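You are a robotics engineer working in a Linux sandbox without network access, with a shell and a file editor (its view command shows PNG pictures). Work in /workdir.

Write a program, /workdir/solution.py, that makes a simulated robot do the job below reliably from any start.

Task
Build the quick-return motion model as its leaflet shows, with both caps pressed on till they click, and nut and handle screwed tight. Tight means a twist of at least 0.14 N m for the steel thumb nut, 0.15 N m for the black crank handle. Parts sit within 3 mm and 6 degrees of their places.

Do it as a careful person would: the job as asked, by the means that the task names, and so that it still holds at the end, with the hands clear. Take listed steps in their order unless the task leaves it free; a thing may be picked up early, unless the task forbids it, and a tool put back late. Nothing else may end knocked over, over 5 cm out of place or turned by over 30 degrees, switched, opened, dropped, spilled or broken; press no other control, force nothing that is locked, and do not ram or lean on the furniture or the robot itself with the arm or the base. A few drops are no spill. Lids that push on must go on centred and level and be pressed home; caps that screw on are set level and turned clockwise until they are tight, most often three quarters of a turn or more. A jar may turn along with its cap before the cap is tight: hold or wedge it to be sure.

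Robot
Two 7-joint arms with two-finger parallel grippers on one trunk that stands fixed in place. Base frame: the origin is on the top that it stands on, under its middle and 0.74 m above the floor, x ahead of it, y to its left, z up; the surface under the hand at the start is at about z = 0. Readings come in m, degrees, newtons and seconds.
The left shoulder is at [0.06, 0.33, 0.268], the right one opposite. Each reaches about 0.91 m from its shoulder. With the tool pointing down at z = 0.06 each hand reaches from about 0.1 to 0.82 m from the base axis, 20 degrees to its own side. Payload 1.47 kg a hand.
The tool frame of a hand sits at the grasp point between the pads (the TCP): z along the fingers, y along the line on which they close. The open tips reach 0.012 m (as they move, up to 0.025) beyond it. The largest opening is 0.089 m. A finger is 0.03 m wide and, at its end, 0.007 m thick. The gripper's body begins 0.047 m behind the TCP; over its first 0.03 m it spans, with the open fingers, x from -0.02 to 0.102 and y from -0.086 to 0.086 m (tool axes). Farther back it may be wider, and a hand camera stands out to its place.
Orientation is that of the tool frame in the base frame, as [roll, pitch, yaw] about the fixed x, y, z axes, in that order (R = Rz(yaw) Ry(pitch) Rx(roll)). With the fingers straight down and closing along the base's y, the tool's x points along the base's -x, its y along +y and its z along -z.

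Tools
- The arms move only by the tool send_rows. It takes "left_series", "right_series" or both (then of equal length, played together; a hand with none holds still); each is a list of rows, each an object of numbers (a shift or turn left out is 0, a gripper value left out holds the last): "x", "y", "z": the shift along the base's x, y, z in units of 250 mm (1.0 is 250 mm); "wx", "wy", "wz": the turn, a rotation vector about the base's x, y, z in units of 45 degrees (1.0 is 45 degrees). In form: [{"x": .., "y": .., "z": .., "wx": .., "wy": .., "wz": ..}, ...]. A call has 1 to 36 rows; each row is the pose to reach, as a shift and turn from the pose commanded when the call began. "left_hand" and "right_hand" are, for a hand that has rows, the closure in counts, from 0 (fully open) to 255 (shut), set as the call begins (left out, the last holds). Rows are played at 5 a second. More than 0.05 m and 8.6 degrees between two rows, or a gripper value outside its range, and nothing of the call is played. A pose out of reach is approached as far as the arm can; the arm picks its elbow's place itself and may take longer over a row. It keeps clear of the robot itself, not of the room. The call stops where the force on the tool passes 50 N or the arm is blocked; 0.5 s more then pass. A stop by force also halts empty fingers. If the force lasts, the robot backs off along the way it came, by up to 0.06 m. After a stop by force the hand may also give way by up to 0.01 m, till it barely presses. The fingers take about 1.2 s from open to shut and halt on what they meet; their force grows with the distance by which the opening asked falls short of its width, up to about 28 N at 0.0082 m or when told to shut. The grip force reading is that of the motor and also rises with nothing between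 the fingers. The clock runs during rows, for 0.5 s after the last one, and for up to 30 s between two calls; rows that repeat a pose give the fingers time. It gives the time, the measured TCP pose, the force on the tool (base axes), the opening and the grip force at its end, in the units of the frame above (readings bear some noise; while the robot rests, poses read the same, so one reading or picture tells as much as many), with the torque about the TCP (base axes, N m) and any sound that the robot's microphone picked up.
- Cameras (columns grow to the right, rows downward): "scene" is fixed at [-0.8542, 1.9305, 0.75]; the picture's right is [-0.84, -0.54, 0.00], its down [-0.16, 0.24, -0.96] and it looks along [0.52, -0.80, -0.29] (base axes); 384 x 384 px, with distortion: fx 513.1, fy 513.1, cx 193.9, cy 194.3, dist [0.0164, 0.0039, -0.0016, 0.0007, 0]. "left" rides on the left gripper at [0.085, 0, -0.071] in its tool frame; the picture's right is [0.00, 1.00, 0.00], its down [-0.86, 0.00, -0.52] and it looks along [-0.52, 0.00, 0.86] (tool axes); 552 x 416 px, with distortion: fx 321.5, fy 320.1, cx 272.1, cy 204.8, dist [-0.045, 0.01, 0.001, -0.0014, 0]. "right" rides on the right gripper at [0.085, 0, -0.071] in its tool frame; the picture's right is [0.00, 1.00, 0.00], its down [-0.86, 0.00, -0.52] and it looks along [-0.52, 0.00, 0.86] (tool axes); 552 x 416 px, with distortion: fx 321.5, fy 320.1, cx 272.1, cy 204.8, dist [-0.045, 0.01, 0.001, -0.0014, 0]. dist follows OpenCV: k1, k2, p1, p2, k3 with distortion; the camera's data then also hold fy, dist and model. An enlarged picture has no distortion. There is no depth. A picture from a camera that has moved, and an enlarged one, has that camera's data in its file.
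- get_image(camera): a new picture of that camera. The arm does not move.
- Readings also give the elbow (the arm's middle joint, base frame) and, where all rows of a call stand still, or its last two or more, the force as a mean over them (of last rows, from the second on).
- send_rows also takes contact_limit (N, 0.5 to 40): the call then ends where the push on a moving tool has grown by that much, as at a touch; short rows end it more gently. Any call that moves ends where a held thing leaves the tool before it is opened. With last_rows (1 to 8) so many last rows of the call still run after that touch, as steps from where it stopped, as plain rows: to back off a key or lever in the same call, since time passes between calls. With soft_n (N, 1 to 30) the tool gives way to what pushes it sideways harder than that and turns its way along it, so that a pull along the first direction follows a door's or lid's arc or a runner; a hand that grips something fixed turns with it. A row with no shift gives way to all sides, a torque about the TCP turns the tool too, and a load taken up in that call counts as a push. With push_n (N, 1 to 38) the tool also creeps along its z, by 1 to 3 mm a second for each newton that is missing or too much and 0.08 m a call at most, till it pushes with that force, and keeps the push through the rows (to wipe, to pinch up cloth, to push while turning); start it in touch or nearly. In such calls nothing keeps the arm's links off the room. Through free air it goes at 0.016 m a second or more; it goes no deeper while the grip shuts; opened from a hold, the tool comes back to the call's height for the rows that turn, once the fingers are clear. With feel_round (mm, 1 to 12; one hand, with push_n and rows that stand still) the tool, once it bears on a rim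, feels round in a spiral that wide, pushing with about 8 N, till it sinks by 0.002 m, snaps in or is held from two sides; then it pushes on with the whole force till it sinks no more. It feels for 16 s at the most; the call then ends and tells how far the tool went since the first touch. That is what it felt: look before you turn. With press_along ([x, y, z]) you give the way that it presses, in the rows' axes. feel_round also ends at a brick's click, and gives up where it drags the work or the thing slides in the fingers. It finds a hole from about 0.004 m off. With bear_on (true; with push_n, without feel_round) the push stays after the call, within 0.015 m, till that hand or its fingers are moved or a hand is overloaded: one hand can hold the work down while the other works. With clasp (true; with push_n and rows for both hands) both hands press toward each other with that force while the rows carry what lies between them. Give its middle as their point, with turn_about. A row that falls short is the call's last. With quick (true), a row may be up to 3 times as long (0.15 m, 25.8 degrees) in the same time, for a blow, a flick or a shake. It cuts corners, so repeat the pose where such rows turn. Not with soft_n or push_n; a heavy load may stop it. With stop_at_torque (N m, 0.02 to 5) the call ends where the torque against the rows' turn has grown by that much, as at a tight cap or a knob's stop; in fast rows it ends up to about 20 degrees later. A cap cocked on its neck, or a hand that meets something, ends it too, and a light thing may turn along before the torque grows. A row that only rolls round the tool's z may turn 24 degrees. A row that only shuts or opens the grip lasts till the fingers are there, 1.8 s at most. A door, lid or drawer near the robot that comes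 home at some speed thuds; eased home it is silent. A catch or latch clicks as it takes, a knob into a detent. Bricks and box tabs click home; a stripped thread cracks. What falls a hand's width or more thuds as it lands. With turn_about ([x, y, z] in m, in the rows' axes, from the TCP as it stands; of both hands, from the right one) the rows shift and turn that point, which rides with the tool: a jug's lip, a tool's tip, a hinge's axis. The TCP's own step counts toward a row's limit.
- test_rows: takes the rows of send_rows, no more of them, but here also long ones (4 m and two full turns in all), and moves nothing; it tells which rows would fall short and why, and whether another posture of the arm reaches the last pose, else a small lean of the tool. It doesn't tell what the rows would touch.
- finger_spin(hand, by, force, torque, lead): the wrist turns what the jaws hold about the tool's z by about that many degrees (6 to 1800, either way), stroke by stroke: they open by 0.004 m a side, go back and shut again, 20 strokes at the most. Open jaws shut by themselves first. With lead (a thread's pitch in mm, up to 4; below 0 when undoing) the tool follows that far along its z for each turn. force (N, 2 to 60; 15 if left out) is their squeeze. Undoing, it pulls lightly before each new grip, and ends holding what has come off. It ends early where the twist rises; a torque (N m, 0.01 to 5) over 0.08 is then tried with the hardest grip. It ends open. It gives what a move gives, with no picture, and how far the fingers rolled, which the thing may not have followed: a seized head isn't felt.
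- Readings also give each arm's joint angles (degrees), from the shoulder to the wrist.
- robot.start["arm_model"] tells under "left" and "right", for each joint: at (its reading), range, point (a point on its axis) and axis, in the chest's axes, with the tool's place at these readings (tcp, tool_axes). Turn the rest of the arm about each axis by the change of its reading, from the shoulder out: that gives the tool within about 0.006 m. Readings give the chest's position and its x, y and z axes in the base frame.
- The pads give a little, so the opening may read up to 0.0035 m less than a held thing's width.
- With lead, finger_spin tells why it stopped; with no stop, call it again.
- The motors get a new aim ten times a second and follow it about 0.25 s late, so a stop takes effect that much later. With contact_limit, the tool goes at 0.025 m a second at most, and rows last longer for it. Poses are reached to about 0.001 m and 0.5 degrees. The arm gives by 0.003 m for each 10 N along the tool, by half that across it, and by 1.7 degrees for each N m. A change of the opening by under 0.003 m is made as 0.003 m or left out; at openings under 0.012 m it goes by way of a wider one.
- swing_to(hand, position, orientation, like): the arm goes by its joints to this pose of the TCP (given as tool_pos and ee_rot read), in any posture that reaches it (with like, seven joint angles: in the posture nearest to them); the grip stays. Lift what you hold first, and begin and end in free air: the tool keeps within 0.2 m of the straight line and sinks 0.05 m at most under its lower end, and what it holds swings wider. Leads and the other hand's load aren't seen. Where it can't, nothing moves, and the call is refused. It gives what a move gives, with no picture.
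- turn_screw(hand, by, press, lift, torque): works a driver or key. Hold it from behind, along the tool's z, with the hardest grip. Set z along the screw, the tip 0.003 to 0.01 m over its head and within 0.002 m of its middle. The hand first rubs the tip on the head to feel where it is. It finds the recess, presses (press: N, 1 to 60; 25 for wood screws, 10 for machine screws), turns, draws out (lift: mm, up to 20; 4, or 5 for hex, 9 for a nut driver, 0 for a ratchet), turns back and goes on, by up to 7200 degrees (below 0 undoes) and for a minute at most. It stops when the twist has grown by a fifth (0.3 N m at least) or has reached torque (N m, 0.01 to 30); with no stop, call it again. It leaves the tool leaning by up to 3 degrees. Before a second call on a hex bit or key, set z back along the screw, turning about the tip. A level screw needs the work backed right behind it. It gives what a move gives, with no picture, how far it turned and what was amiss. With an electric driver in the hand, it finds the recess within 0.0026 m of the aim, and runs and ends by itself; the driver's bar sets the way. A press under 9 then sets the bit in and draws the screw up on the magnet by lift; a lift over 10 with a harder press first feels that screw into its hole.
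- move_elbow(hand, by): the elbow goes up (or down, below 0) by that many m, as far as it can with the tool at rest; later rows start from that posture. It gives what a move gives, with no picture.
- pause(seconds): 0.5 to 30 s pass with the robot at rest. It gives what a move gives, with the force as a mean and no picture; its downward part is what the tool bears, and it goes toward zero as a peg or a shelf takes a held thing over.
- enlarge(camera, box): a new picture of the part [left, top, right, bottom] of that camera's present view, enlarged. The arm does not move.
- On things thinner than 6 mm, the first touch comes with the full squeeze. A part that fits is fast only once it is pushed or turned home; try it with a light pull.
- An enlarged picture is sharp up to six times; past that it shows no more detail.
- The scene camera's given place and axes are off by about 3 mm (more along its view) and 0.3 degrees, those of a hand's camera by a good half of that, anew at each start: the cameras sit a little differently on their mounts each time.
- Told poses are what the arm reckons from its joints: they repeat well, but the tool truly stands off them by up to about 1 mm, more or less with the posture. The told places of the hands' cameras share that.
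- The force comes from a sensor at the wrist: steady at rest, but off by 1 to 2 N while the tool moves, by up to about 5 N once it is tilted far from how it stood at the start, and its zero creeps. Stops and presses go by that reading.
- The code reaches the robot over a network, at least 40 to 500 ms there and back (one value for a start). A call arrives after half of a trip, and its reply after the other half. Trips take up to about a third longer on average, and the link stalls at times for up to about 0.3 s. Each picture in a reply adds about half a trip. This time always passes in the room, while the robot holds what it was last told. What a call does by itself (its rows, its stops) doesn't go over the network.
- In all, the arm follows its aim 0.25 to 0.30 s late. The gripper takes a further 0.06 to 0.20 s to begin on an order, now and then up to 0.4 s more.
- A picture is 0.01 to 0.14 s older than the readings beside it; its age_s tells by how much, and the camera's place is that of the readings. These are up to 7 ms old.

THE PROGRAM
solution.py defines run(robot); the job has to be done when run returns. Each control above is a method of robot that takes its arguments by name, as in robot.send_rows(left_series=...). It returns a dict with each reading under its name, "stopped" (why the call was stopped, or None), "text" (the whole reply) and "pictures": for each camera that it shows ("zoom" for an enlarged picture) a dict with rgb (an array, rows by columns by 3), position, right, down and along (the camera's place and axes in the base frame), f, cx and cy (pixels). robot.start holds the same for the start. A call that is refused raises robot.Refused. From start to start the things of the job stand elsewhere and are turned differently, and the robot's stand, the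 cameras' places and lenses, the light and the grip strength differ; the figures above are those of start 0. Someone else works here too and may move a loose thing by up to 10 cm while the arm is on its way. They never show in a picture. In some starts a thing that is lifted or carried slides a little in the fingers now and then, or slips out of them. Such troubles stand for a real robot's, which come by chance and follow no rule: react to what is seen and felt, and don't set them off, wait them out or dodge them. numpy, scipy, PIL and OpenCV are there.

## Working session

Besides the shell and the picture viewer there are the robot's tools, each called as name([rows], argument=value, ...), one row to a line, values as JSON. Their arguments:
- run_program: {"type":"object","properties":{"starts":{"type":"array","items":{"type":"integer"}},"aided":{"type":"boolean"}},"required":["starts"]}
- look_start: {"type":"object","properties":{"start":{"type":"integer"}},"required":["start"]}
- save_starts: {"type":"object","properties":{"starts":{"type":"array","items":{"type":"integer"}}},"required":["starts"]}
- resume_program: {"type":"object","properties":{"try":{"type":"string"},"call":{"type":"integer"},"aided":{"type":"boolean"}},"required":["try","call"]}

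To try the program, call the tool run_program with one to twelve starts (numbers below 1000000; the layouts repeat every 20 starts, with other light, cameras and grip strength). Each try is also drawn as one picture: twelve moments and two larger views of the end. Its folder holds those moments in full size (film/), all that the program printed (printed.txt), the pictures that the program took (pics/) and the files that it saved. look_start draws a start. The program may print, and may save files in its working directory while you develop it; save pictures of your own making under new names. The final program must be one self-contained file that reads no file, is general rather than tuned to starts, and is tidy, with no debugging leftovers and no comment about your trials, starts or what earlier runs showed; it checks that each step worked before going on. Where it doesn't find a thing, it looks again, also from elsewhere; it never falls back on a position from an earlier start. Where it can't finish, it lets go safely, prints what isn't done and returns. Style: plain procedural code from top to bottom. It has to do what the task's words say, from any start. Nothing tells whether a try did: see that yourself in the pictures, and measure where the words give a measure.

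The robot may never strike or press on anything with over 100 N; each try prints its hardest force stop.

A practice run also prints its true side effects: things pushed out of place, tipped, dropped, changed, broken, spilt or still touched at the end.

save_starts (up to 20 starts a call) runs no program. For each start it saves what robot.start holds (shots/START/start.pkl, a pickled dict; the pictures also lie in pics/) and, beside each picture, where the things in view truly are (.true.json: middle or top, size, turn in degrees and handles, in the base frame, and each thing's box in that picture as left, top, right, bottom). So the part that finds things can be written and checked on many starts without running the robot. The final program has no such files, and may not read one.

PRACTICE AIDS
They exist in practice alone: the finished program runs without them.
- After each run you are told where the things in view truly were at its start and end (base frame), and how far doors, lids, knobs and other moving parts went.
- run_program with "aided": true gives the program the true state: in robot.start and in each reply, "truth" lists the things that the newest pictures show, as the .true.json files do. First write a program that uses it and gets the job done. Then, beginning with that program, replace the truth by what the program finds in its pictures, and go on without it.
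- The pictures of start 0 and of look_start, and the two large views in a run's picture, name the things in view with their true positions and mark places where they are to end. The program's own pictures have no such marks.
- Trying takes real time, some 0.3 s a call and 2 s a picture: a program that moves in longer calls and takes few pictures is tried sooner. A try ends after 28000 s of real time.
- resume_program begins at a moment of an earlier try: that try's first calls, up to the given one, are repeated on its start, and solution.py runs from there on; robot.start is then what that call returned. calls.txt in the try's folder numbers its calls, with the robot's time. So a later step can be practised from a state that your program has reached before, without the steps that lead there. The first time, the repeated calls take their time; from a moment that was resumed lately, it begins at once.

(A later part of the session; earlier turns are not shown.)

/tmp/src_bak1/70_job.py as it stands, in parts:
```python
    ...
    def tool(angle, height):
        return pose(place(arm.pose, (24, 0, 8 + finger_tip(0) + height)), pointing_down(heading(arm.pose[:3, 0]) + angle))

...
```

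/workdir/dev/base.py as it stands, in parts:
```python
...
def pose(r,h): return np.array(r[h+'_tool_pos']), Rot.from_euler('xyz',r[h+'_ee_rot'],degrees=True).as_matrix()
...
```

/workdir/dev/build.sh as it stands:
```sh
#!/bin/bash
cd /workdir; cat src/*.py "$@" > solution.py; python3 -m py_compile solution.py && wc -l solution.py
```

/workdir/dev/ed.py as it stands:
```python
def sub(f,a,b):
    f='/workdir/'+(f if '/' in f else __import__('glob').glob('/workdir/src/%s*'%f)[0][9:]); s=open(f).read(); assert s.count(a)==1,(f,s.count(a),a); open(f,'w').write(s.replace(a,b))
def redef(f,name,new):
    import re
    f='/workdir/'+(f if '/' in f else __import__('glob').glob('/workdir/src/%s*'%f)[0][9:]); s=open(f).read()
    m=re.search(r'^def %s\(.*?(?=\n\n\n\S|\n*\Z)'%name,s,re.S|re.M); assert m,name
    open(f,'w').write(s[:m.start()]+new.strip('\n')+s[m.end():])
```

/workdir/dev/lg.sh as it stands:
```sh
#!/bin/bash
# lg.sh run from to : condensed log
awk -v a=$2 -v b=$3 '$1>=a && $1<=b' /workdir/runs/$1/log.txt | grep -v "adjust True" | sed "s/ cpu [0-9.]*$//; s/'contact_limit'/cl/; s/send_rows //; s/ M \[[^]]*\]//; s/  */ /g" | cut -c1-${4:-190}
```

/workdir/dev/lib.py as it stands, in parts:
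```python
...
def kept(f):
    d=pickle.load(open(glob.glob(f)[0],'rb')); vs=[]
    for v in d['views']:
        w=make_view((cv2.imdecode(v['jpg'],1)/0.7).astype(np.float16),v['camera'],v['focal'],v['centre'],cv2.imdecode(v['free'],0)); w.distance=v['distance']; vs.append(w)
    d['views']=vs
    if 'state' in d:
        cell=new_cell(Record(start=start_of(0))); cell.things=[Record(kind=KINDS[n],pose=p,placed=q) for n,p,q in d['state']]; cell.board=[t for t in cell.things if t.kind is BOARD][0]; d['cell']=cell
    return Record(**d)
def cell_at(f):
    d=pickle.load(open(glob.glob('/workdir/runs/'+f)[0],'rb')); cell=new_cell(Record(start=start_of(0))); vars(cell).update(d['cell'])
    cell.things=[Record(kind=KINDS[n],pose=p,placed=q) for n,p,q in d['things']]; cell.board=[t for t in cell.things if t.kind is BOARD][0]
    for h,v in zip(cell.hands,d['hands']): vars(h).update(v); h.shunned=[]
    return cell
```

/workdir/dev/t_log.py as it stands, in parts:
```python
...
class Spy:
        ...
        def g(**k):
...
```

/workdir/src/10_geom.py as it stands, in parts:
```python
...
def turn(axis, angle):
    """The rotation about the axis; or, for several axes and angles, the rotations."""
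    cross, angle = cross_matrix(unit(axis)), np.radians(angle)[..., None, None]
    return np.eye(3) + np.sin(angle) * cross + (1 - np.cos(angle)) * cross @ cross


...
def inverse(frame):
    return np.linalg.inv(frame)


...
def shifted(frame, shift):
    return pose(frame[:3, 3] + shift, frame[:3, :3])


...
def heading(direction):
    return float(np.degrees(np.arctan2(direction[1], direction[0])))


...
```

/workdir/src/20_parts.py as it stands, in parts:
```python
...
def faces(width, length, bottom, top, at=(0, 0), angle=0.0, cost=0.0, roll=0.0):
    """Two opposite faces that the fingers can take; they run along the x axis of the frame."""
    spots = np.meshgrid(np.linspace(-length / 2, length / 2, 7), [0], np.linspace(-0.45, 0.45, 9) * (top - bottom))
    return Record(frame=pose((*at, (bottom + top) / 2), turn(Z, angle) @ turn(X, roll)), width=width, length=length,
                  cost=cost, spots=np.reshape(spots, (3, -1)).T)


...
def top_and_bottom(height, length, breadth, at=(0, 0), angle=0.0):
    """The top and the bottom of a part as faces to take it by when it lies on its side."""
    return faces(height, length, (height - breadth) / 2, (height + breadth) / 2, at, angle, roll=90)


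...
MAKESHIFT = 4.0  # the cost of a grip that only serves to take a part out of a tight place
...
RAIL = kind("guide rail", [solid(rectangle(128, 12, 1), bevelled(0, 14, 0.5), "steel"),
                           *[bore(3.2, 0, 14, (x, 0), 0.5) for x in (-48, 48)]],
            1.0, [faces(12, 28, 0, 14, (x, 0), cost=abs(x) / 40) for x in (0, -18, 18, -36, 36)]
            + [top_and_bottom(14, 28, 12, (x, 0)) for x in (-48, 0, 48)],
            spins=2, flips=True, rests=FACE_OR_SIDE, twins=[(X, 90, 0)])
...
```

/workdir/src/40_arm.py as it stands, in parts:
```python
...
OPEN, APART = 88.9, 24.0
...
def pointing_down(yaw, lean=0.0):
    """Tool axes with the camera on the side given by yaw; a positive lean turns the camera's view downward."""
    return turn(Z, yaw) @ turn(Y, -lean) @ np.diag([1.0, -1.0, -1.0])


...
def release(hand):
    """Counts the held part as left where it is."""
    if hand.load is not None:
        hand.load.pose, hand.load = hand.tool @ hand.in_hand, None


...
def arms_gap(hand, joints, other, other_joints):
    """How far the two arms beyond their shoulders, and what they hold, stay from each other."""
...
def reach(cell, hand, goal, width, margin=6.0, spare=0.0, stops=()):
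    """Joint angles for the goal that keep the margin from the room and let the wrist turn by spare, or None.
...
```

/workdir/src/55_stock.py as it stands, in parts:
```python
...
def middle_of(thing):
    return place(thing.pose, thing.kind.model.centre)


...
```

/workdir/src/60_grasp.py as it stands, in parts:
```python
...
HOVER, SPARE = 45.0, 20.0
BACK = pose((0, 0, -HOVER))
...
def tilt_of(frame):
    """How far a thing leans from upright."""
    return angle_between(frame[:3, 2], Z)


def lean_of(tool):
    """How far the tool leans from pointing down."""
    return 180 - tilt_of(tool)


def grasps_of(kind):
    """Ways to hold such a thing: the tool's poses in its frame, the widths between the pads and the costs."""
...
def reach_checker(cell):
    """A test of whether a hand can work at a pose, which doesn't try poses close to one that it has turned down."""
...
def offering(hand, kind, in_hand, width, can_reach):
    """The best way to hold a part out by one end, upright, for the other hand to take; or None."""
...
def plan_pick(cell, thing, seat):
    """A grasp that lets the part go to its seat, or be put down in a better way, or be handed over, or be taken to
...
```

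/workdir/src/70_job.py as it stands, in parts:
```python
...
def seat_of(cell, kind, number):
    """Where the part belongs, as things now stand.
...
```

```bash
cd /workdir; dev/lg.sh 051_start134 271 560 170 | grep -v "adjust\|advance\| \. send\|REFUSED\|  load" | head -70; cat src/45_travel.py | sed -n 52,190p
```

```text
 271 515 plan None
 271 515 HAND_OVER False
 281 569 put_down True [ 313.8 -355.3 122.6] lean 0
 297 595 inspect guide rail True [ 310.3 -311.9 14.9] s0.50 err [ 0.3 -0.9 0.9] tilt 90/90
 297 595 plan right cost 1.08 open +18 pitch 90 lean 0 yaw -85 at [48. -4.5 7. ]
 304 613 grip True w 14.0/14.0
 307 618 load e0.65 d [-1.43, -0.03, 0.38] [-0.1 -0. -0. ] err [-0.7 0.6 0.2] tilt 90/90
 308 622 plan None
 308 622 HAND_OVER False
 315 668 put_down True [ 314.1 -358. 89.2] lean 0
 323 679 inspect guide rail True [ 309.4 -309.7 13.5] s0.46 err [-0.6 -0.7 -0.5] tilt 90/90
 323 679 plan right cost 1.28 open +18 pitch 90 lean 0 yaw -85 at [48. -3.5 7. ]
 330 696 grip True w 14.0/14.0
 333 701 load e0.67 d [-0.97, -0.05, -0.43] [-0.1 -0.2 0. ] err [0.4 0.7 0.1] tilt 90/90
 334 706 plan None
 334 706 HAND_OVER False
 341 752 put_down True [ 314.1 -358.3 89.3] lean 0
 349 762 inspect guide rail True [ 310.5 -309.5 13.9] s0.56 err [ 0.5 0.5 -0.1] tilt 90/90
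 349 762 plan right cost 1.08 open +18 pitch 90 lean 0 yaw 95 at [-48. -4.5 7. ]
 356 778 grip True w 14.0/14.0
 359 782 load e0.61 d [-0.14, -0.02, -0.41] [-0. 0.5 -0.1] err [-0.6 0.3 0.8] tilt 90/90
 360 790 plan left cost 3.28 open +18 pitch 165 lean 15 yaw -20 at [33.2 0. 17.6]
 367 835 grip True w 11.9/12.0
 373 847 load e0.70 d [-0.12, -0.03, -0.16] [0. 0. 0.1] err [ 0.3 0.9 -0.9] tilt 180/0
 373 847 HAND_OVER True
 380 864 put_down True [321.1 189.1 89.3] lean 10
 386 873 inspect guide rail True [280.1 210.6 15. ] s0.59 err [-0.9 -0.4 -0. ] tilt 0/0
 386 873 plan left cost 1.13 open +18 pitch 0 lean 0 yaw -29 at [0. 0. 2.5]
 394 890 grip True w 11.9/12.0
 398 898 load e0.64 d [-0.09, -0.01, 0.2] [-0. -0.1 0. ] err [-0.2 -0.3 0.6] tilt 0/0
 405 909 seat True board e0.46 d[-0.7 -0.5 -0.5]
 408 911 load e0.58 d [0.01, -0.01, -0.14] [-0. 0. -0.] err [ 0.1 0.2 -0.9] tilt 0/0
 410 918 . {cl: 5} | row 20 (left hand): TOUCH {} at [ 273.6 -142.8 43.6] F [0.9, 0.7, 0.8] w 11.9 rot [179.9, -0.2, 0.2] 
 410 918 slide_on True short 0 height 0.4 goal z 43.2 err [-0.8 0.3 -0.6] tilt 0/0
 419 928 true_pose e0.48 d [ 0.3 0.4 -0.7] [0.4 0.3 0.1] err [-0.5 0.7 -1.3] tilt 1/0 arm [0]
 419 928 seated True e0.39 d [ 0.5 0.1 -0. ] truth vs seat err [-0.8 0.3 -0.6] tilt 0/0
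 419 928 STEP ram 0
 425 940 inspect ram True [ 405. -306. 29.5] s0.55 err [ 0. -0. -0.5] tilt 0/0
 425 940 plan right cost 0.92 open +18 pitch 0 lean 0 yaw -1 at [ 0. 0. 13.5]
 432 954 grip True w 43.9/44.0
 435 959 load e0.58 d [-1.28, -0.03, 0.77] [-0. -2.2 -0. ] err [-1.4 0.5 -1.3] tilt 2/0
 439 964 seat True board e0.47 d[ 1.5 -0.1 -1. ] d arm e0.61 d[ 1.7 -0.4 -0.7]
 441 966 load e0.58 d [-0.46, 0.01, 0.58] [-0. 0.3 0. ] err [-0.2 -0.9 -2. ] tilt 0/2
 443 971 . {cl: 5} | row 9 (right hand): TOUCH {} at [ 313.4 -121.9 66.1] F [0.4, -1.0, 0.6] w 43.9 rot [-180.0, -2.1, 90.0] 
 444 974 . {'push_n': 10} | {} at [ 314.8 -121.3 66.2] F [-1.1, -2.9, 9.8] w 43.9 rot [-180.0, -2.4, 90.0] 
 445 980 . {'push_n': 10, 'feel_round': 3} | row 1 (right hand): it sank and bears again, or is held from two sides {'the right tool went since the first touch': '[0.0001
 445 980 slide_on True short 0 height 1.4 goal z 52.9 err [-1.6 0.7 -3.7] tilt 0/1
 452 989 true_pose e0.63 d [1.7 0.1 0.6] [0.2 0.1 0.7] err [ 0. -0.2 -1.1] tilt 0/0 arm [0]
 452 989 seated True e0.24 d [ 1.8 -0.2 0. ] truth vs seat err [-1.6 -0.3 -1.7] tilt 0/0
 452 989 STEP link 0
 458 996 inspect link True [ 271.2 -433. 21.5] s0.60 err [0.2 0. 0.5] tilt 0/0
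 458 996 plan right cost 0.90 open +18 pitch 0 lean 0 yaw 0 at [ 0. 0. -1.5]
 465 1012 grip True w 18.0/18.0
 468 1016 load e0.73 d [0.04, -0.06, 0.19] [-0. -0.1 -0.1] err [-0.1 -0.1 -0.1] tilt 0/0
 470 1019 seat True board e0.64 d[-1.3 0.8 0.3]
 475 1031 . {'push_n': 8} | {} at [346.7 67.1 69.4] F [-0.8, 1.0, 8.5] w 0.0 rot [-180.0, 0.0, -32.3] 
 476 1034 . {'push_n': 15} | {} at [346.7 67.1 69.4] F [-1.8, 0.6, 15.9] w 0.0 rot [-180.0, 0.1, -32.3] 
 476 1034 steady True left height 0.6 [-1.8 0.6 15.9]
 482 1039 seat True board e0.65 d[ 0.3 -0.1 1.1] d arm e0.64 d[ 0.5 -0. 0.8] ram e0.56 d[ 0.9 -0. 0.5]
 484 1042 load e0.72 d [-0.02, -0.01, 0.07] [-0. -0.1 0. ] err [0.6 0.1 0.2] tilt 0/0
 490 1054 slide_on True short 0 height -0.6 goal z 70.7 err [-0. 0.1 0.8] tilt 0/0
 503 1072 true_pose e0.69 d [-0.1 -0.4 -1.8] [-0.5 3.7 -0.2] err [-0.1 -0.3 -0. ] tilt 4/4 arm [3]
 503 1072 seated True e0.41 d [-0.7 -0.5 0. ] truth vs seat err [-0. 0.1 1.8] tilt 0/4
 503 1072 STEP push cap 0
 507 1078 inspect push cap True [321.9 288.1 15.3] s0.66 err [-0.1 0.1 0.3] tilt 0/0
 507 1078 plan right cost 1.27 open +18 pitch 0 lean 0 yaw 62 at [0. 0. 1.5]
 515 1097 grip True w 15.5/16.0
 518 1102 load e0.65 d [-0.11, 0.02, 0.24] [-0. 0.2 0. ] err [-0.2 0.5 0.3] tilt 0/0
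 521 1108 seat True board e0.62 d[ 0.8 -0.6 -0.2]
 526 1121 . {'push_n': 8} | {} at [346.7 66.8 69.3] F [-0.8, 0.7, 8.8] w 0.0 rot [-180.0, 0.0, -32.1] 
def steps_between(first, last):
    count = 2 + int(np.abs((last - first) * (1, 1, 1, 1, 0.5, 0.5, 0.5)).max() / 3)
    return np.linspace(first, last, count + 1)[1:]


def way_is_clear(cell, hand, around, first, last):
    """Whether the arm can go by its joints from one posture to the other, past the other arm if that has to stay."""
    other, top = other_hand(cell, hand), around.points[:, 2].max(initial=60) + 20
    margin = min(4.0, room_gap(cell, hand, hand.joints, hand.width) - 1)
    for joints in steps_between(first, last):
        tool = arm_chain(hand, joints)[0]
        if room_gap(cell, hand, joints, hand.width) < margin or \
                (other.bearing and arms_gap(hand, joints, other, other.joints) < APART / 2) or \
                (hand_points(hand, tool, hand.width)[:, 2].min() < top and not is_free(around, hand, tool, 3)):
            return False
    return True


def detours(hand, tool, joints):
    """Stops out from the arm's base, above the pose and toward the arm's own side, in the same posture.

    They come as lists of (tool pose, joint angles).
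    """
    lowest, out = hand_points(hand, tool, hand.width)[:, 2].min(), (tool[:3, 3] - hand.points[0]) * (1, 1, 0)
    shifts = [120 * unit(out) + 50 * Z] * bool(np.linalg.norm(out) < 200)
    shifts += [(level - lowest) * Z for level in (110, 200, 290) if level > lowest + 10]
    vias = [shifted(tool, shift) for shift in shifts + [(x, y * hand.outward, z) for x, y, z in ASIDE]]
    stops = [(via, posture(hand, via, joints)) for via in vias]
    return [[]] + [[stop] for stop in stops if stop[1] is not None]


def routes(cell, hand, goal, joints):
    """Clear ways to the goal, the most direct first, as lists of (tool pose, joint angles)."""
    around = surroundings(standing(cell))

    @functools.cache
    def is_clear(first, last):
        return way_is_clear(cell, hand, around, np.array(first), np.array(last))

    def ways():
        yield []
        leaves, comes = detours(hand, hand.tool, hand.joints), detours(hand, goal, joints)
        for i, k in sorted(itertools.product(range(len(leaves)), range(len(comes))), key=sum)[1:]:
            yield leaves[i] + comes[k]
        for (x, y, z), yaw in itertools.product(((370, 150, 260), (380, 300, 380)), (0, 70, -70)):
            station = pose((x, y * hand.outward, z), pointing_down(yaw))
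            for leave, come in itertools.product(leaves[:3], comes[:3]):
                yield leave + [(station, posture(hand, station, rough_posture(hand, station)))] + come

    for vias in ways():
        postures = [hand.joints] + [angles for _, angles in vias] + [joints]
        if all(angles is not None for angles in postures) and \
                all(is_clear(tuple(a), tuple(b)) for a, b in zip(postures, postures[1:])):
            yield vias + [(goal, joints)]


def postures_along(hand, way):
    stops = [hand.joints] + [joints for _, joints in way]
    return [joints for a, b in zip(stops, stops[1:]) for joints in steps_between(a, b)[::-2]]


def parking_poses(hand):
    return [pose((x, y * hand.outward, z), pointing_down(heading((x - 60, (y - 330) * hand.outward)))) for x, y, z in PARKING]


def back_away(cell, hand):
    """Shifts the tool a little, without turning it, to where its arm is farther from the other; tells whether it did."""
    other, around = other_hand(cell, hand), surroundings(standing(cell))

    def gap(joints):
        return arms_gap(hand, joints, other, other.joints)

    goals = [shifted(hand.tool, shift) for shift in itertools.product((-80, 0, 80), (-80, 0, 80), (0, 60))]
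    stops = [(goal, posture(hand, goal, hand.joints)) for goal in goals]
    for goal, joints in sorted((stop for stop in stops if stop[1] is not None), key=lambda stop: -gap(stop[1])):
        if gap(joints) > gap(hand.joints) + 15 and min(map(gap, steps_between(hand.joints, joints))) > gap(hand.joints) - 3 \
                and way_is_clear(cell, hand, around, hand.joints, joints):
            return follow(cell, hand, [(goal, joints)])
    return False


def make_room(cell, hand, postures):
    """Parks the other arm if it is in the way of these postures; tells whether they are free."""
    other = other_hand(cell, hand)

    def gap(other_joints):
        return min(arms_gap(hand, joints, other, other_joints) for joints in postures)

    if other.bearing or gap(other.joints) > 25:
        return True
    while arms_gap(hand, hand.joints, other, other.joints) < 90 and back_away(cell, other):
        continue
    stops = [(goal, reach(cell, other, goal, other.width, margin=20)) for goal in parking_poses(other)]
    stops = [(min(gap(joints), 70), goal, joints) for goal, joints in stops if joints is not None]
    for room, goal, joints in sorted(stops, key=lambda stop: -stop[0]):
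        for way in itertools.islice(routes(cell, other, goal, joints), 12 * (room > 25)):
            if min(arms_gap(other, angles, hand, hand.joints) for angles in postures_along(other, way)) > \
                    min(15, arms_gap(other, other.joints, hand, hand.joints) - 3) and follow(cell, other, way):
                return True
    return False


def follow(cell, hand, way):
    """Swings the arm from stop to stop; a short leg that it won't swing is gone gently in a straight line."""
    for goal, joints in way:
        try:
            stopped = swing(cell, hand, goal, joints)["stopped"]
        except cell.robot.Refused:
            stopped = (not is_close(hand, goal) or np.abs(joints - hand.joints)[:4].max() > 40
                       or move(cell, hand, goal, 5, contact_limit=8)["stopped"])
        if stopped:
            return False
    return np.linalg.norm(hand.tool[:3, 3] - way[-1][0][:3, 3]) < 5


def travel(cell, hand, goal, final=None, width=None):
    """Takes the tool to the goal through free air; tells whether it got there. A posture that fails is shunned.

    The posture suits the final pose, if one is given, to which the tool is to go on with that width of opening.
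    """
    final, stops = (goal, []) if final is None else (final, [(goal, hand.width), (final @ BACK, hand.width)])
    for _ in range(3):
        joints, began = reach(cell, hand, final, width or hand.width, stops=stops), hand.joints
        if joints is None:
            break
        for way in itertools.islice(routes(cell, hand, goal, posture(hand, goal, joints)), 6):
            if make_room(cell, hand, postures_along(hand, way)) and follow(cell, hand, way):
                return True
            if np.abs(hand.joints - began).max() > 1:
                break
        hand.shunned.append(joints)
    return False
```

```bash
cd /workdir; ls runs/051_start134 | grep "^k0\(26\|30\|33\|35\)"; cat > dev/q42.py <<'E'
exec(open('/workdir/dev/lib.py').read())
for k in ('0265','0307','0333','0359'):
    cell=cell_at('051_start134/c0248.pkl')
    d=kept('/workdir/runs/051_start134/k%s_load*'%k)
    thing=[t for t in cell.things if t.kind is RAIL and not t.placed][0]
    seat=seat_of(cell,RAIL,1); cell.spots=[]; cell.cramped=False
    giver=cell.hands[1]; giver.load=thing; giver.in_hand=d.pose; giver.grip_width=14; giver.width=14
    thing.pose=None
    way=offering(giver,RAIL,giver.in_hand,14,reach_checker(cell))
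    print(k,'offer',way.tool[:3,3],'z',way.tool[:3,2],'x',way.tool[:3,0],'cost %.2f'%way.cost)
    giver.joints=reach(cell,giver,way.tool,14); giver.tool=way.tool; print('  joints',giver.joints)
    release(giver); giver.bearing=True
    print('  rail',middle_of(thing),heading(thing.pose[:3,0]),tilt_of(thing.pose))
    t=time.time(); p=plan_pick(cell,thing,seat); print('  plan',None if p is None else (p.hand.name,p.cost,p.frame[:3,3],lean_of(thing.pose@p.frame),heading((thing.pose@p.frame)[:3,0])),time.time()-t)
    frames,widths,costs=grasps_of(RAIL); tools=thing.pose@frames; left=cell.hands[0]
    idx=np.flatnonzero((tools[:,2,2]<-0.35)&(np.abs(tools[:,2,1])<0.72))
    seen={}
    for i in idx:
        key=(round(frames[i][0,3]/6)*6,round(lean_of(tools[i])),round(heading(tools[i][:3,0])))
        if key in seen: continue
        giver.bearing=False; j=reach(cell,left,tools[i],30); giver.bearing=True
        seen[key]=None if j is None else round(arms_gap(left,j,giver,giver.joints))
    print('  ',{k:v for k,v in seen.items() if v is not None and v>10})
E
python3 dev/q42.py 2>&1 | cut -c1-1200
```

```text
k0265_load_guide_rail.pkl
k0307_load_guide_rail.pkl
k0333_load_guide_rail.pkl
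k0359_load_guide_rail.pkl
0265 offer [405.98 -55.15 207.01] z [0.42 0.91 0.  ] x [ 0.91 -0.42  0.  ] cost 0.07
  joints [ 15.26  -5.41   0.   162.5  127.76  75.53 -72.24]
  rail [380.  -0. 207.] -40.0 180.0
  plan ('left', np.float64(4.063284584765598), array([-42.19,   0.  , -16.1 ]), 15.0, 140.0) 14.581745862960815
   {(-24, 60, 140): 33, (-18, 60, 140): 29, (-12, 60, 140): 20, (-6, 60, 140): 16, (-30, 60, 140): 35, (-18, 45, 140): 28, (-12, 45, 140): 22, (-6, 45, 140): 14, (-24, 45, 140): 31, (-12, 30, 140): 22, (-6, 30, 140): 15, (-18, 30, 140): 26, (-24, 30, 140): 29, (-6, 15, 140): 16, (-12, 15, 140): 20, (-18, 15, 140): 24, (-6, 0, 140): 16, (-12, 0, 140): 19, (-6, 15, -40): 11, (0, 0, -40): 16, (6, 0, -40): 12, (-6, 0, -40): 21, (-12, 15, -40): 32, (-18, 15, -40): 34, (-12, 30, -40): 33, (-6, 30, -40): 27, (-18, 30, -40): 35, (-24, 30, -40): 37, (-18, 45, -40): 36, (-12, 45, -40): 33, (-6, 45, -40): 24, (-24, 45, -40): 38, (-24, 60, -40): 40, (-18, 60, -40): 37, (-12, 60, -40): 30, (-6, 60, -40): 25, (-30, 60, -40): 42, (-42, 60, 140): 50, (-36, 60, 140): 46, (-48, 60, 140): 52, (-36, 45, 140): 45, (-30, 45, 140): 39, (-42, 45, 140): 47, (-30, 30, 140): 40, (-36, 30, 140): 43, (-42, 30, 140): 45, (-24, 15, 140): 33, (-30, 15, 140): 37, (-36, 15, 140): 40, (-18, 0, 140): 28, (-24, 0, 140): 32, (-30, 0, 140): 36, (-24, 15, -40): 29, (-18, 0, -40): 34, (-12, 0, -40): 29, (-24, 0, -40): 39, (-30, 15, -40): 43, (-36, 15, -40): 46, (-30, 30, -40): 44, (-36, 30, -40): 47, (-42, 30, -40): 49, (
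0307 offer [379.03 -37.13 206.93] z [0.34 0.94 0.  ] x [ 0.94 -0.34 -0.  ] cost 0.10
  joints [ 17.98  -6.4    0.   163.74 125.84  76.36 -71.78]
  rail [340.   0. 207.] -20.000000000000004 180.0
  plan ('left', np.float64(5.227418665420406), array([-49.21,   0.  , -15.88]), 30.0, 160.0) 15.721627950668335
   {(-24, 60, 160): 19, (-18, 60, 160): 15, (-30, 60, 160): 22, (-18, 45, 160): 14, (-24, 45, 160): 16, (-18, 30, 160): 12, (-24, 30, 160): 15, (-12, 15, -20): 18, (-18, 15, -20): 21, (-12, 30, -20): 21, (-6, 30, -20): 13, (-18, 30, -20): 24, (-24, 30, -20): 26, (-18, 45, -20): 26, (-12, 45, -20): 19, (-6, 45, -20): 12, (-24, 45, -20): 28, (-24, 60, -20): 28, (-18, 60, -20): 26, (-12, 60, -20): 17, (-6, 60, -20): 13, (-30, 60, -20): 29, (-42, 60, 160): 30, (-36, 60, 160): 29, (-48, 60, 160): 31, (-36, 45, 160): 29, (-30, 45, 160): 25, (-42, 45, 160): 29, (-30, 30, 160): 26, (-36, 30, 160): 28, (-42, 30, 160): 29, (-24, 15, 160): 19, (-30, 15, 160): 24, (-36, 15, 160): 27, (-18, 0, 160): 15, (-24, 0, 160): 19, (-30, 0, 160): 23, (-24, 15, -20): 15, (-18, 0, -20): 21, (-12, 0, -20): 17, (-24, 0, -20): 26, (-30, 15, -20): 29, (-36, 15, -20): 30, (-30, 30, -20): 30, (-36, 30, -20): 31, (-42, 30, -20): 33, (-36, 45, -20): 32, (-30, 45, -20): 30, (-42, 45, -20): 34, (-42, 60, -20): 35, (-36, 60, -20): 33, (-48, 60, -20): 37, (-60, 60, 160): 38, (-54, 60, 160): 36, (-66, 60, 160): 41, (-54, 45, 160): 35, (-48, 45, 160): 33, (-60, 45, 160): 37, (-48, 30, 160): 32, (-54, 30, 160): 34, (-60,
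0333 offer [378.83 -37.54 206.92] z [0.35 0.94 0.  ] x [ 0.94 -0.35  0.  ] cost 0.09
  joints [ 18.01  -6.52   0.   163.9  126.06  76.34 -71.88]
  rail [340.  -0. 207.] -20.0 180.0
  plan ('left', np.float64(5.227418665420405), array([-49.21,   0.  , -15.88]), 29.99999999999997, 160.0) 16.234845876693726
   {(-24, 60, 160): 19, (-18, 60, 160): 15, (-30, 60, 160): 22, (-18, 45, 160): 14, (-24, 45, 160): 16, (-18, 30, 160): 12, (-24, 30, 160): 15, (-12, 15, -20): 17, (-18, 15, -20): 21, (-12, 30, -20): 20, (-6, 30, -20): 12, (-18, 30, -20): 24, (-24, 30, -20): 26, (-18, 45, -20): 25, (-12, 45, -20): 19, (-6, 45, -20): 11, (-24, 45, -20): 28, (-24, 60, -20): 28, (-18, 60, -20): 26, (-12, 60, -20): 17, (-6, 60, -20): 13, (-30, 60, -20): 30, (-42, 60, 160): 30, (-36, 60, 160): 29, (-48, 60, 160): 32, (-36, 45, 160): 29, (-30, 45, 160): 25, (-42, 45, 160): 29, (-30, 30, 160): 26, (-36, 30, 160): 28, (-42, 30, 160): 29, (-24, 15, 160): 19, (-30, 15, 160): 24, (-36, 15, 160): 27, (-18, 0, 160): 14, (-24, 0, 160): 19, (-30, 0, 160): 23, (-24, 15, -20): 15, (-18, 0, -20): 21, (-12, 0, -20): 16, (-24, 0, -20): 26, (-30, 15, -20): 30, (-36, 15, -20): 31, (-30, 30, -20): 31, (-36, 30, -20): 32, (-42, 30, -20): 33, (-36, 45, -20): 32, (-30, 45, -20): 30, (-42, 45, -20): 34, (-42, 60, -20): 35, (-36, 60, -20): 33, (-48, 60, -20): 37, (-60, 60, 160): 38, (-54, 60, 160): 36, (-66, 60, 160): 41, (-54, 45, 160): 35, (-48, 45, 160): 33, (-60, 45, 160): 37, (-48, 30, 160): 33, (-54, 30, 160): 34, (-60,
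0359 offer [378.26 -36.12 206.9 ] z [0.33 0.94 0.  ] x [ 0.94 -0.33 -0.  ] cost 0.10
  joints [ 17.92  -6.23   0.   163.5  125.19  76.46 -71.5 ]
  rail [340.  -0. 207.] 160.0 0.0
  plan ('left', np.float64(5.227418665420409), array([49.21,  0.  , 29.88]), 30.00000000000003, 160.0) 16.021100521087646
   {(24, 60, 160): 19, (18, 60, 160): 15, (30, 60, 160): 21, (18, 45, 160): 14, (24, 45, 160): 16, (18, 30, 160): 11, (24, 30, 160): 14, (12, 0, -20): 12, (6, 15, -20): 13, (12, 15, -20): 17, (18, 15, -20): 20, (12, 30, -20): 20, (6, 30, -20): 12, (18, 30, -20): 23, (24, 30, -20): 26, (18, 45, -20): 25, (12, 45, -20): 19, (6, 45, -20): 11, (24, 45, -20): 27, (24, 60, -20): 28, (18, 60, -20): 25, (12, 60, -20): 16, (6, 60, -20): 12, (30, 60, -20): 29, (18, 0, 160): 14, (24, 0, 160): 18, (24, 15, 160): 14, (42, 60, 160): 30, (36, 60, 160): 29, (48, 60, 160): 31, (36, 45, 160): 28, (30, 45, 160): 25, (42, 45, 160): 29, (30, 30, 160): 25, (36, 30, 160): 28, (42, 30, 160): 29, (30, 15, 160): 23, (36, 15, 160): 27, (18, 0, -20): 21, (24, 0, -20): 26, (24, 15, -20): 28, (30, 15, -20): 29, (36, 15, -20): 30, (30, 30, -20): 30, (36, 30, -20): 31, (42, 30, -20): 32, (36, 45, -20): 32, (30, 45, -20): 30, (42, 45, -20): 33, (42, 60, -20): 34, (36, 60, -20): 33, (48, 60, -20): 37, (36, 0, 160): 29, (42, 0, 160): 30, (30, 0, 160): 26, (48, 0, 160): 32, (42, 15, 160): 18, (60, 60, 160): 38, (54, 60, 160): 36, (66, 60, 160): 40, (54, 45, 160): 35, (48, 45, 160): 32, (60, 45, 160): 36, (48, 30, 160
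```

```bash
cd /workdir; cat > dev/q43.py <<'E'
exec(open('/workdir/dev/lib.py').read())
cell=cell_at('051_start134/c0248.pkl')
d=kept('/workdir/runs/051_start134/k0359_load*')
thing=[t for t in cell.things if t.kind is RAIL and not t.placed][0]
cell.spots=[]; cell.cramped=False; thing.pose=None
for side in (1,0):
  giver=cell.hands[side]; taker=cell.hands[1-side]; taker.load=None; taker.width=OPEN; giver.load=thing; giver.in_hand=d.pose; giver.width=14
  print(giver.name)
  for z in (160,220):
   for x in (340,380,420,460,500):
    row=[]
    for yaw in range(-80,81,20):
        best=None
        for alike in RAIL.alike:
            part=pose((x,0,z),turn(Z,yaw))@alike; tool=part@inverse(giver.in_hand)
            if tool[1,2]*giver.outward>0: continue
            giver.bearing=False; giver.load=thing
            j=reach(cell,giver,tool,14,7,0,[(shifted(tool,HOVER*Z),14),(tool@BACK,OPEN)])
            if j is None: continue
            giver.load=None
            away=-tool[:3,0]; g=[]
            for s,(yw,ln) in itertools.product((18,),((0,0),(180,0),(0,15),(180,-15),(0,-15),(180,15))):
                t=pose(np.array((x,0,z))+s*away+25*Z,pointing_down(heading(away)+yw,ln)); k=reach(cell,taker,t,30)
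                if k is not None: g.append(arms_gap(taker,k,giver,j))
            best=max(best or -99,max(g,default=-98))
        row.append('  . ' if best is None else '%4d'%best)
    print(z,x,' '.join(row))
E
python3 dev/q43.py 2>&1 | cut -c1-200; grep -h "HAND_OVER" runs/0[345]*/log.txt | awk '{print $4}' | sort | uniq -c; grep -l "HAND_OVER" runs/0[345]*/log.txt
```

```text
right
160 340   20   10   .    20   20   20   20   10   . 
160 380   20   10   20   20   20   20   10   .    . 
160 420   20   20   20   20   20   10   10   .    . 
160 460   20   10   20   20   10   10   .    .    . 
160 500   20   20   20   10   10   10   .    .    . 
220 340   20   10   .    20   20   20   20   10   . 
220 380   20   10   .    20   20   20   20   10   . 
220 420   20   20   20   20   20   20   10   .    . 
220 460   20   10   20   20   20   10   10   .    . 
220 500   20   10   20   20   10   10   .    .    . 
left
160 340   .    20   20   20   20   10   .    20   10
160 380   .    20   20   20   20   20   10   20   10
160 420   .    .    20   20   20   20   10   20   20
160 460   .    .    20   20   20   20   10   20   20
160 500   .    .    .    20   20   20   20   20   20
220 340   .    20   20   20   20   10   .    20   10
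220 380   .    20   20   20   20   10   .    20   10
220 420   .    .    20   20   20   20   10   20   20
220 460   .    .    20   20   20   20   10   20   20
220 500   .    .    20   20   20   20   20   20   20
      5 False
      6 True
runs/036_start42/log.txt
runs/037_start54/log.txt
runs/038_start61/log.txt
runs/048_start114/log.txt
runs/048_start119/log.txt
runs/051_start134/log.txt
```

```bash
cd /workdir; cat > /tmp/e.py <<'E'
exec(open('/workdir/dev/ed.py').read())
sub('20','''            + [top_and_bottom(14, 28, 12, (x, 0)) for x in (-48, 0, 48)],''','''            + [faces(12, 28, 0, 14, (x, 0), cost=MAKESHIFT) for x in (-50, 50)]
            + [top_and_bottom(14, 28, 12, (x, 0)) for x in (-48, 0, 48)],''')
E
python3 /tmp/e.py; sed -i 's/^    frames,widths.*/    continue/' dev/q42.py; python3 dev/q42.py 2>&1 | cut -c1-200; dev/lg.sh 048_start114 0 2000 170 | grep -B3 -A1 "HAND_OVER" | head -30;  dev/lg.sh 048_start119 0 2000 170 | grep -B5 -A1 "HAND_OVER" | head -30
```

```text
0265 offer [405.98 -55.15 207.01] z [0.42 0.91 0.  ] x [ 0.91 -0.42  0.  ] cost 0.07
  joints [ 15.26  -5.41   0.   162.5  127.76  75.53 -72.24]
  rail [380.  -0. 207.] -40.0 180.0
  plan ('left', np.float64(4.063284584765598), array([-42.19,   0.  , -16.1 ]), 15.0, 140.0) 14.150129795074463
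0307 offer [379.03 -37.13 206.93] z [0.34 0.94 0.  ] x [ 0.94 -0.34 -0.  ] cost 0.10
  joints [ 17.98  -6.4    0.   163.74 125.84  76.36 -71.78]
  rail [340.   0. 207.] -20.000000000000004 180.0
  plan ('left', np.float64(5.227418665420406), array([-49.21,   0.  , -15.88]), 30.0, 160.0) 16.485443353652954
0333 offer [378.83 -37.54 206.92] z [0.35 0.94 0.  ] x [ 0.94 -0.35  0.  ] cost 0.09
  joints [ 18.01  -6.52   0.   163.9  126.06  76.34 -71.88]
  rail [340.  -0. 207.] -20.0 180.0
  plan ('left', np.float64(5.227418665420405), array([-49.21,   0.  , -15.88]), 29.99999999999997, 160.0) 17.23808193206787
0359 offer [378.26 -36.12 206.9 ] z [0.33 0.94 0.  ] x [ 0.94 -0.33 -0.  ] cost 0.10
  joints [ 17.92  -6.23   0.   163.5  125.19  76.46 -71.5 ]
  rail [340.  -0. 207.] 160.0 0.0
  plan ('left', np.float64(5.227418665420409), array([49.21,  0.  , 29.88]), 30.00000000000003, 160.0) 16.445168018341064
 300 462 advance left 0.2 F [-0.9 0.2 -0.1] off [-0.26, 0.14]
 301 464 grip True w 11.9/12.0
 307 473 load e0.69 d [-0.16, -0.01, -0.42] [-0. -0.1 0. ] err [ 0.4 -0.7 -0.5] tilt 180/0
 307 473 HAND_OVER True
 315 481 seat True board e0.54 d[ 0. -0. -0.1]
 301 376 load e0.61 d [-0.14, -0.0, -0.16] [-0. 0.6 -0. ] err [ 0.2 -0.4 -1.3] tilt 90/90
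 302 380 plan left cost 4.43 open +18 pitch 165 lean 15 yaw -20 at [33.2 0. 17.6]
 308 419 advance left -0.0 F [ 0.3 -0.1 0.7] off [-0.09, -0.21]
 309 420 grip True w 12.0/12.0
 315 431 load e0.68 d [-0.16, -0.03, -0.33] [-0. -0.1 0. ] err [-0.7 -0.5 -0.4] tilt 180/0
 315 431 HAND_OVER True
 319 443 advance left -0.1 F [-0.5 0. 2.9] off [-0.02, -1.02]
```

```bash
cd /workdir; sed -i 's/^for k in .*/APART=34\nfor k in ("0307","0359"):/' dev/q42.py; python3 dev/q42.py 2>&1 | cut -c1-200;  : > dev/conf.py; dev/build.sh dev/t_log.py
```

```text
0307 offer [379.03 -37.13 206.93] z [0.34 0.94 0.  ] x [ 0.94 -0.34 -0.  ] cost 0.10
  joints [ 17.98  -6.4    0.   163.74 125.84  76.36 -71.78]
  rail [340.   0. 207.] -20.000000000000004 180.0
  plan ('left', np.float64(4.883342686429101), array([-49.5 ,   0.  ,   1.61]), 30.0, -19.999999999999993) 76.50229287147522
0359 offer [378.26 -36.12 206.9 ] z [0.33 0.94 0.  ] x [ 0.94 -0.33 -0.  ] cost 0.10
  joints [ 17.92  -6.23   0.   163.5  125.19  76.46 -71.5 ]
  rail [340.  -0. 207.] 160.0 0.0
  plan ('left', np.float64(3.912460273327967), array([46.2, -0. , 17.2]), 45.0, -20.00000000000001) 26.556719064712524
2789 solution.py
```

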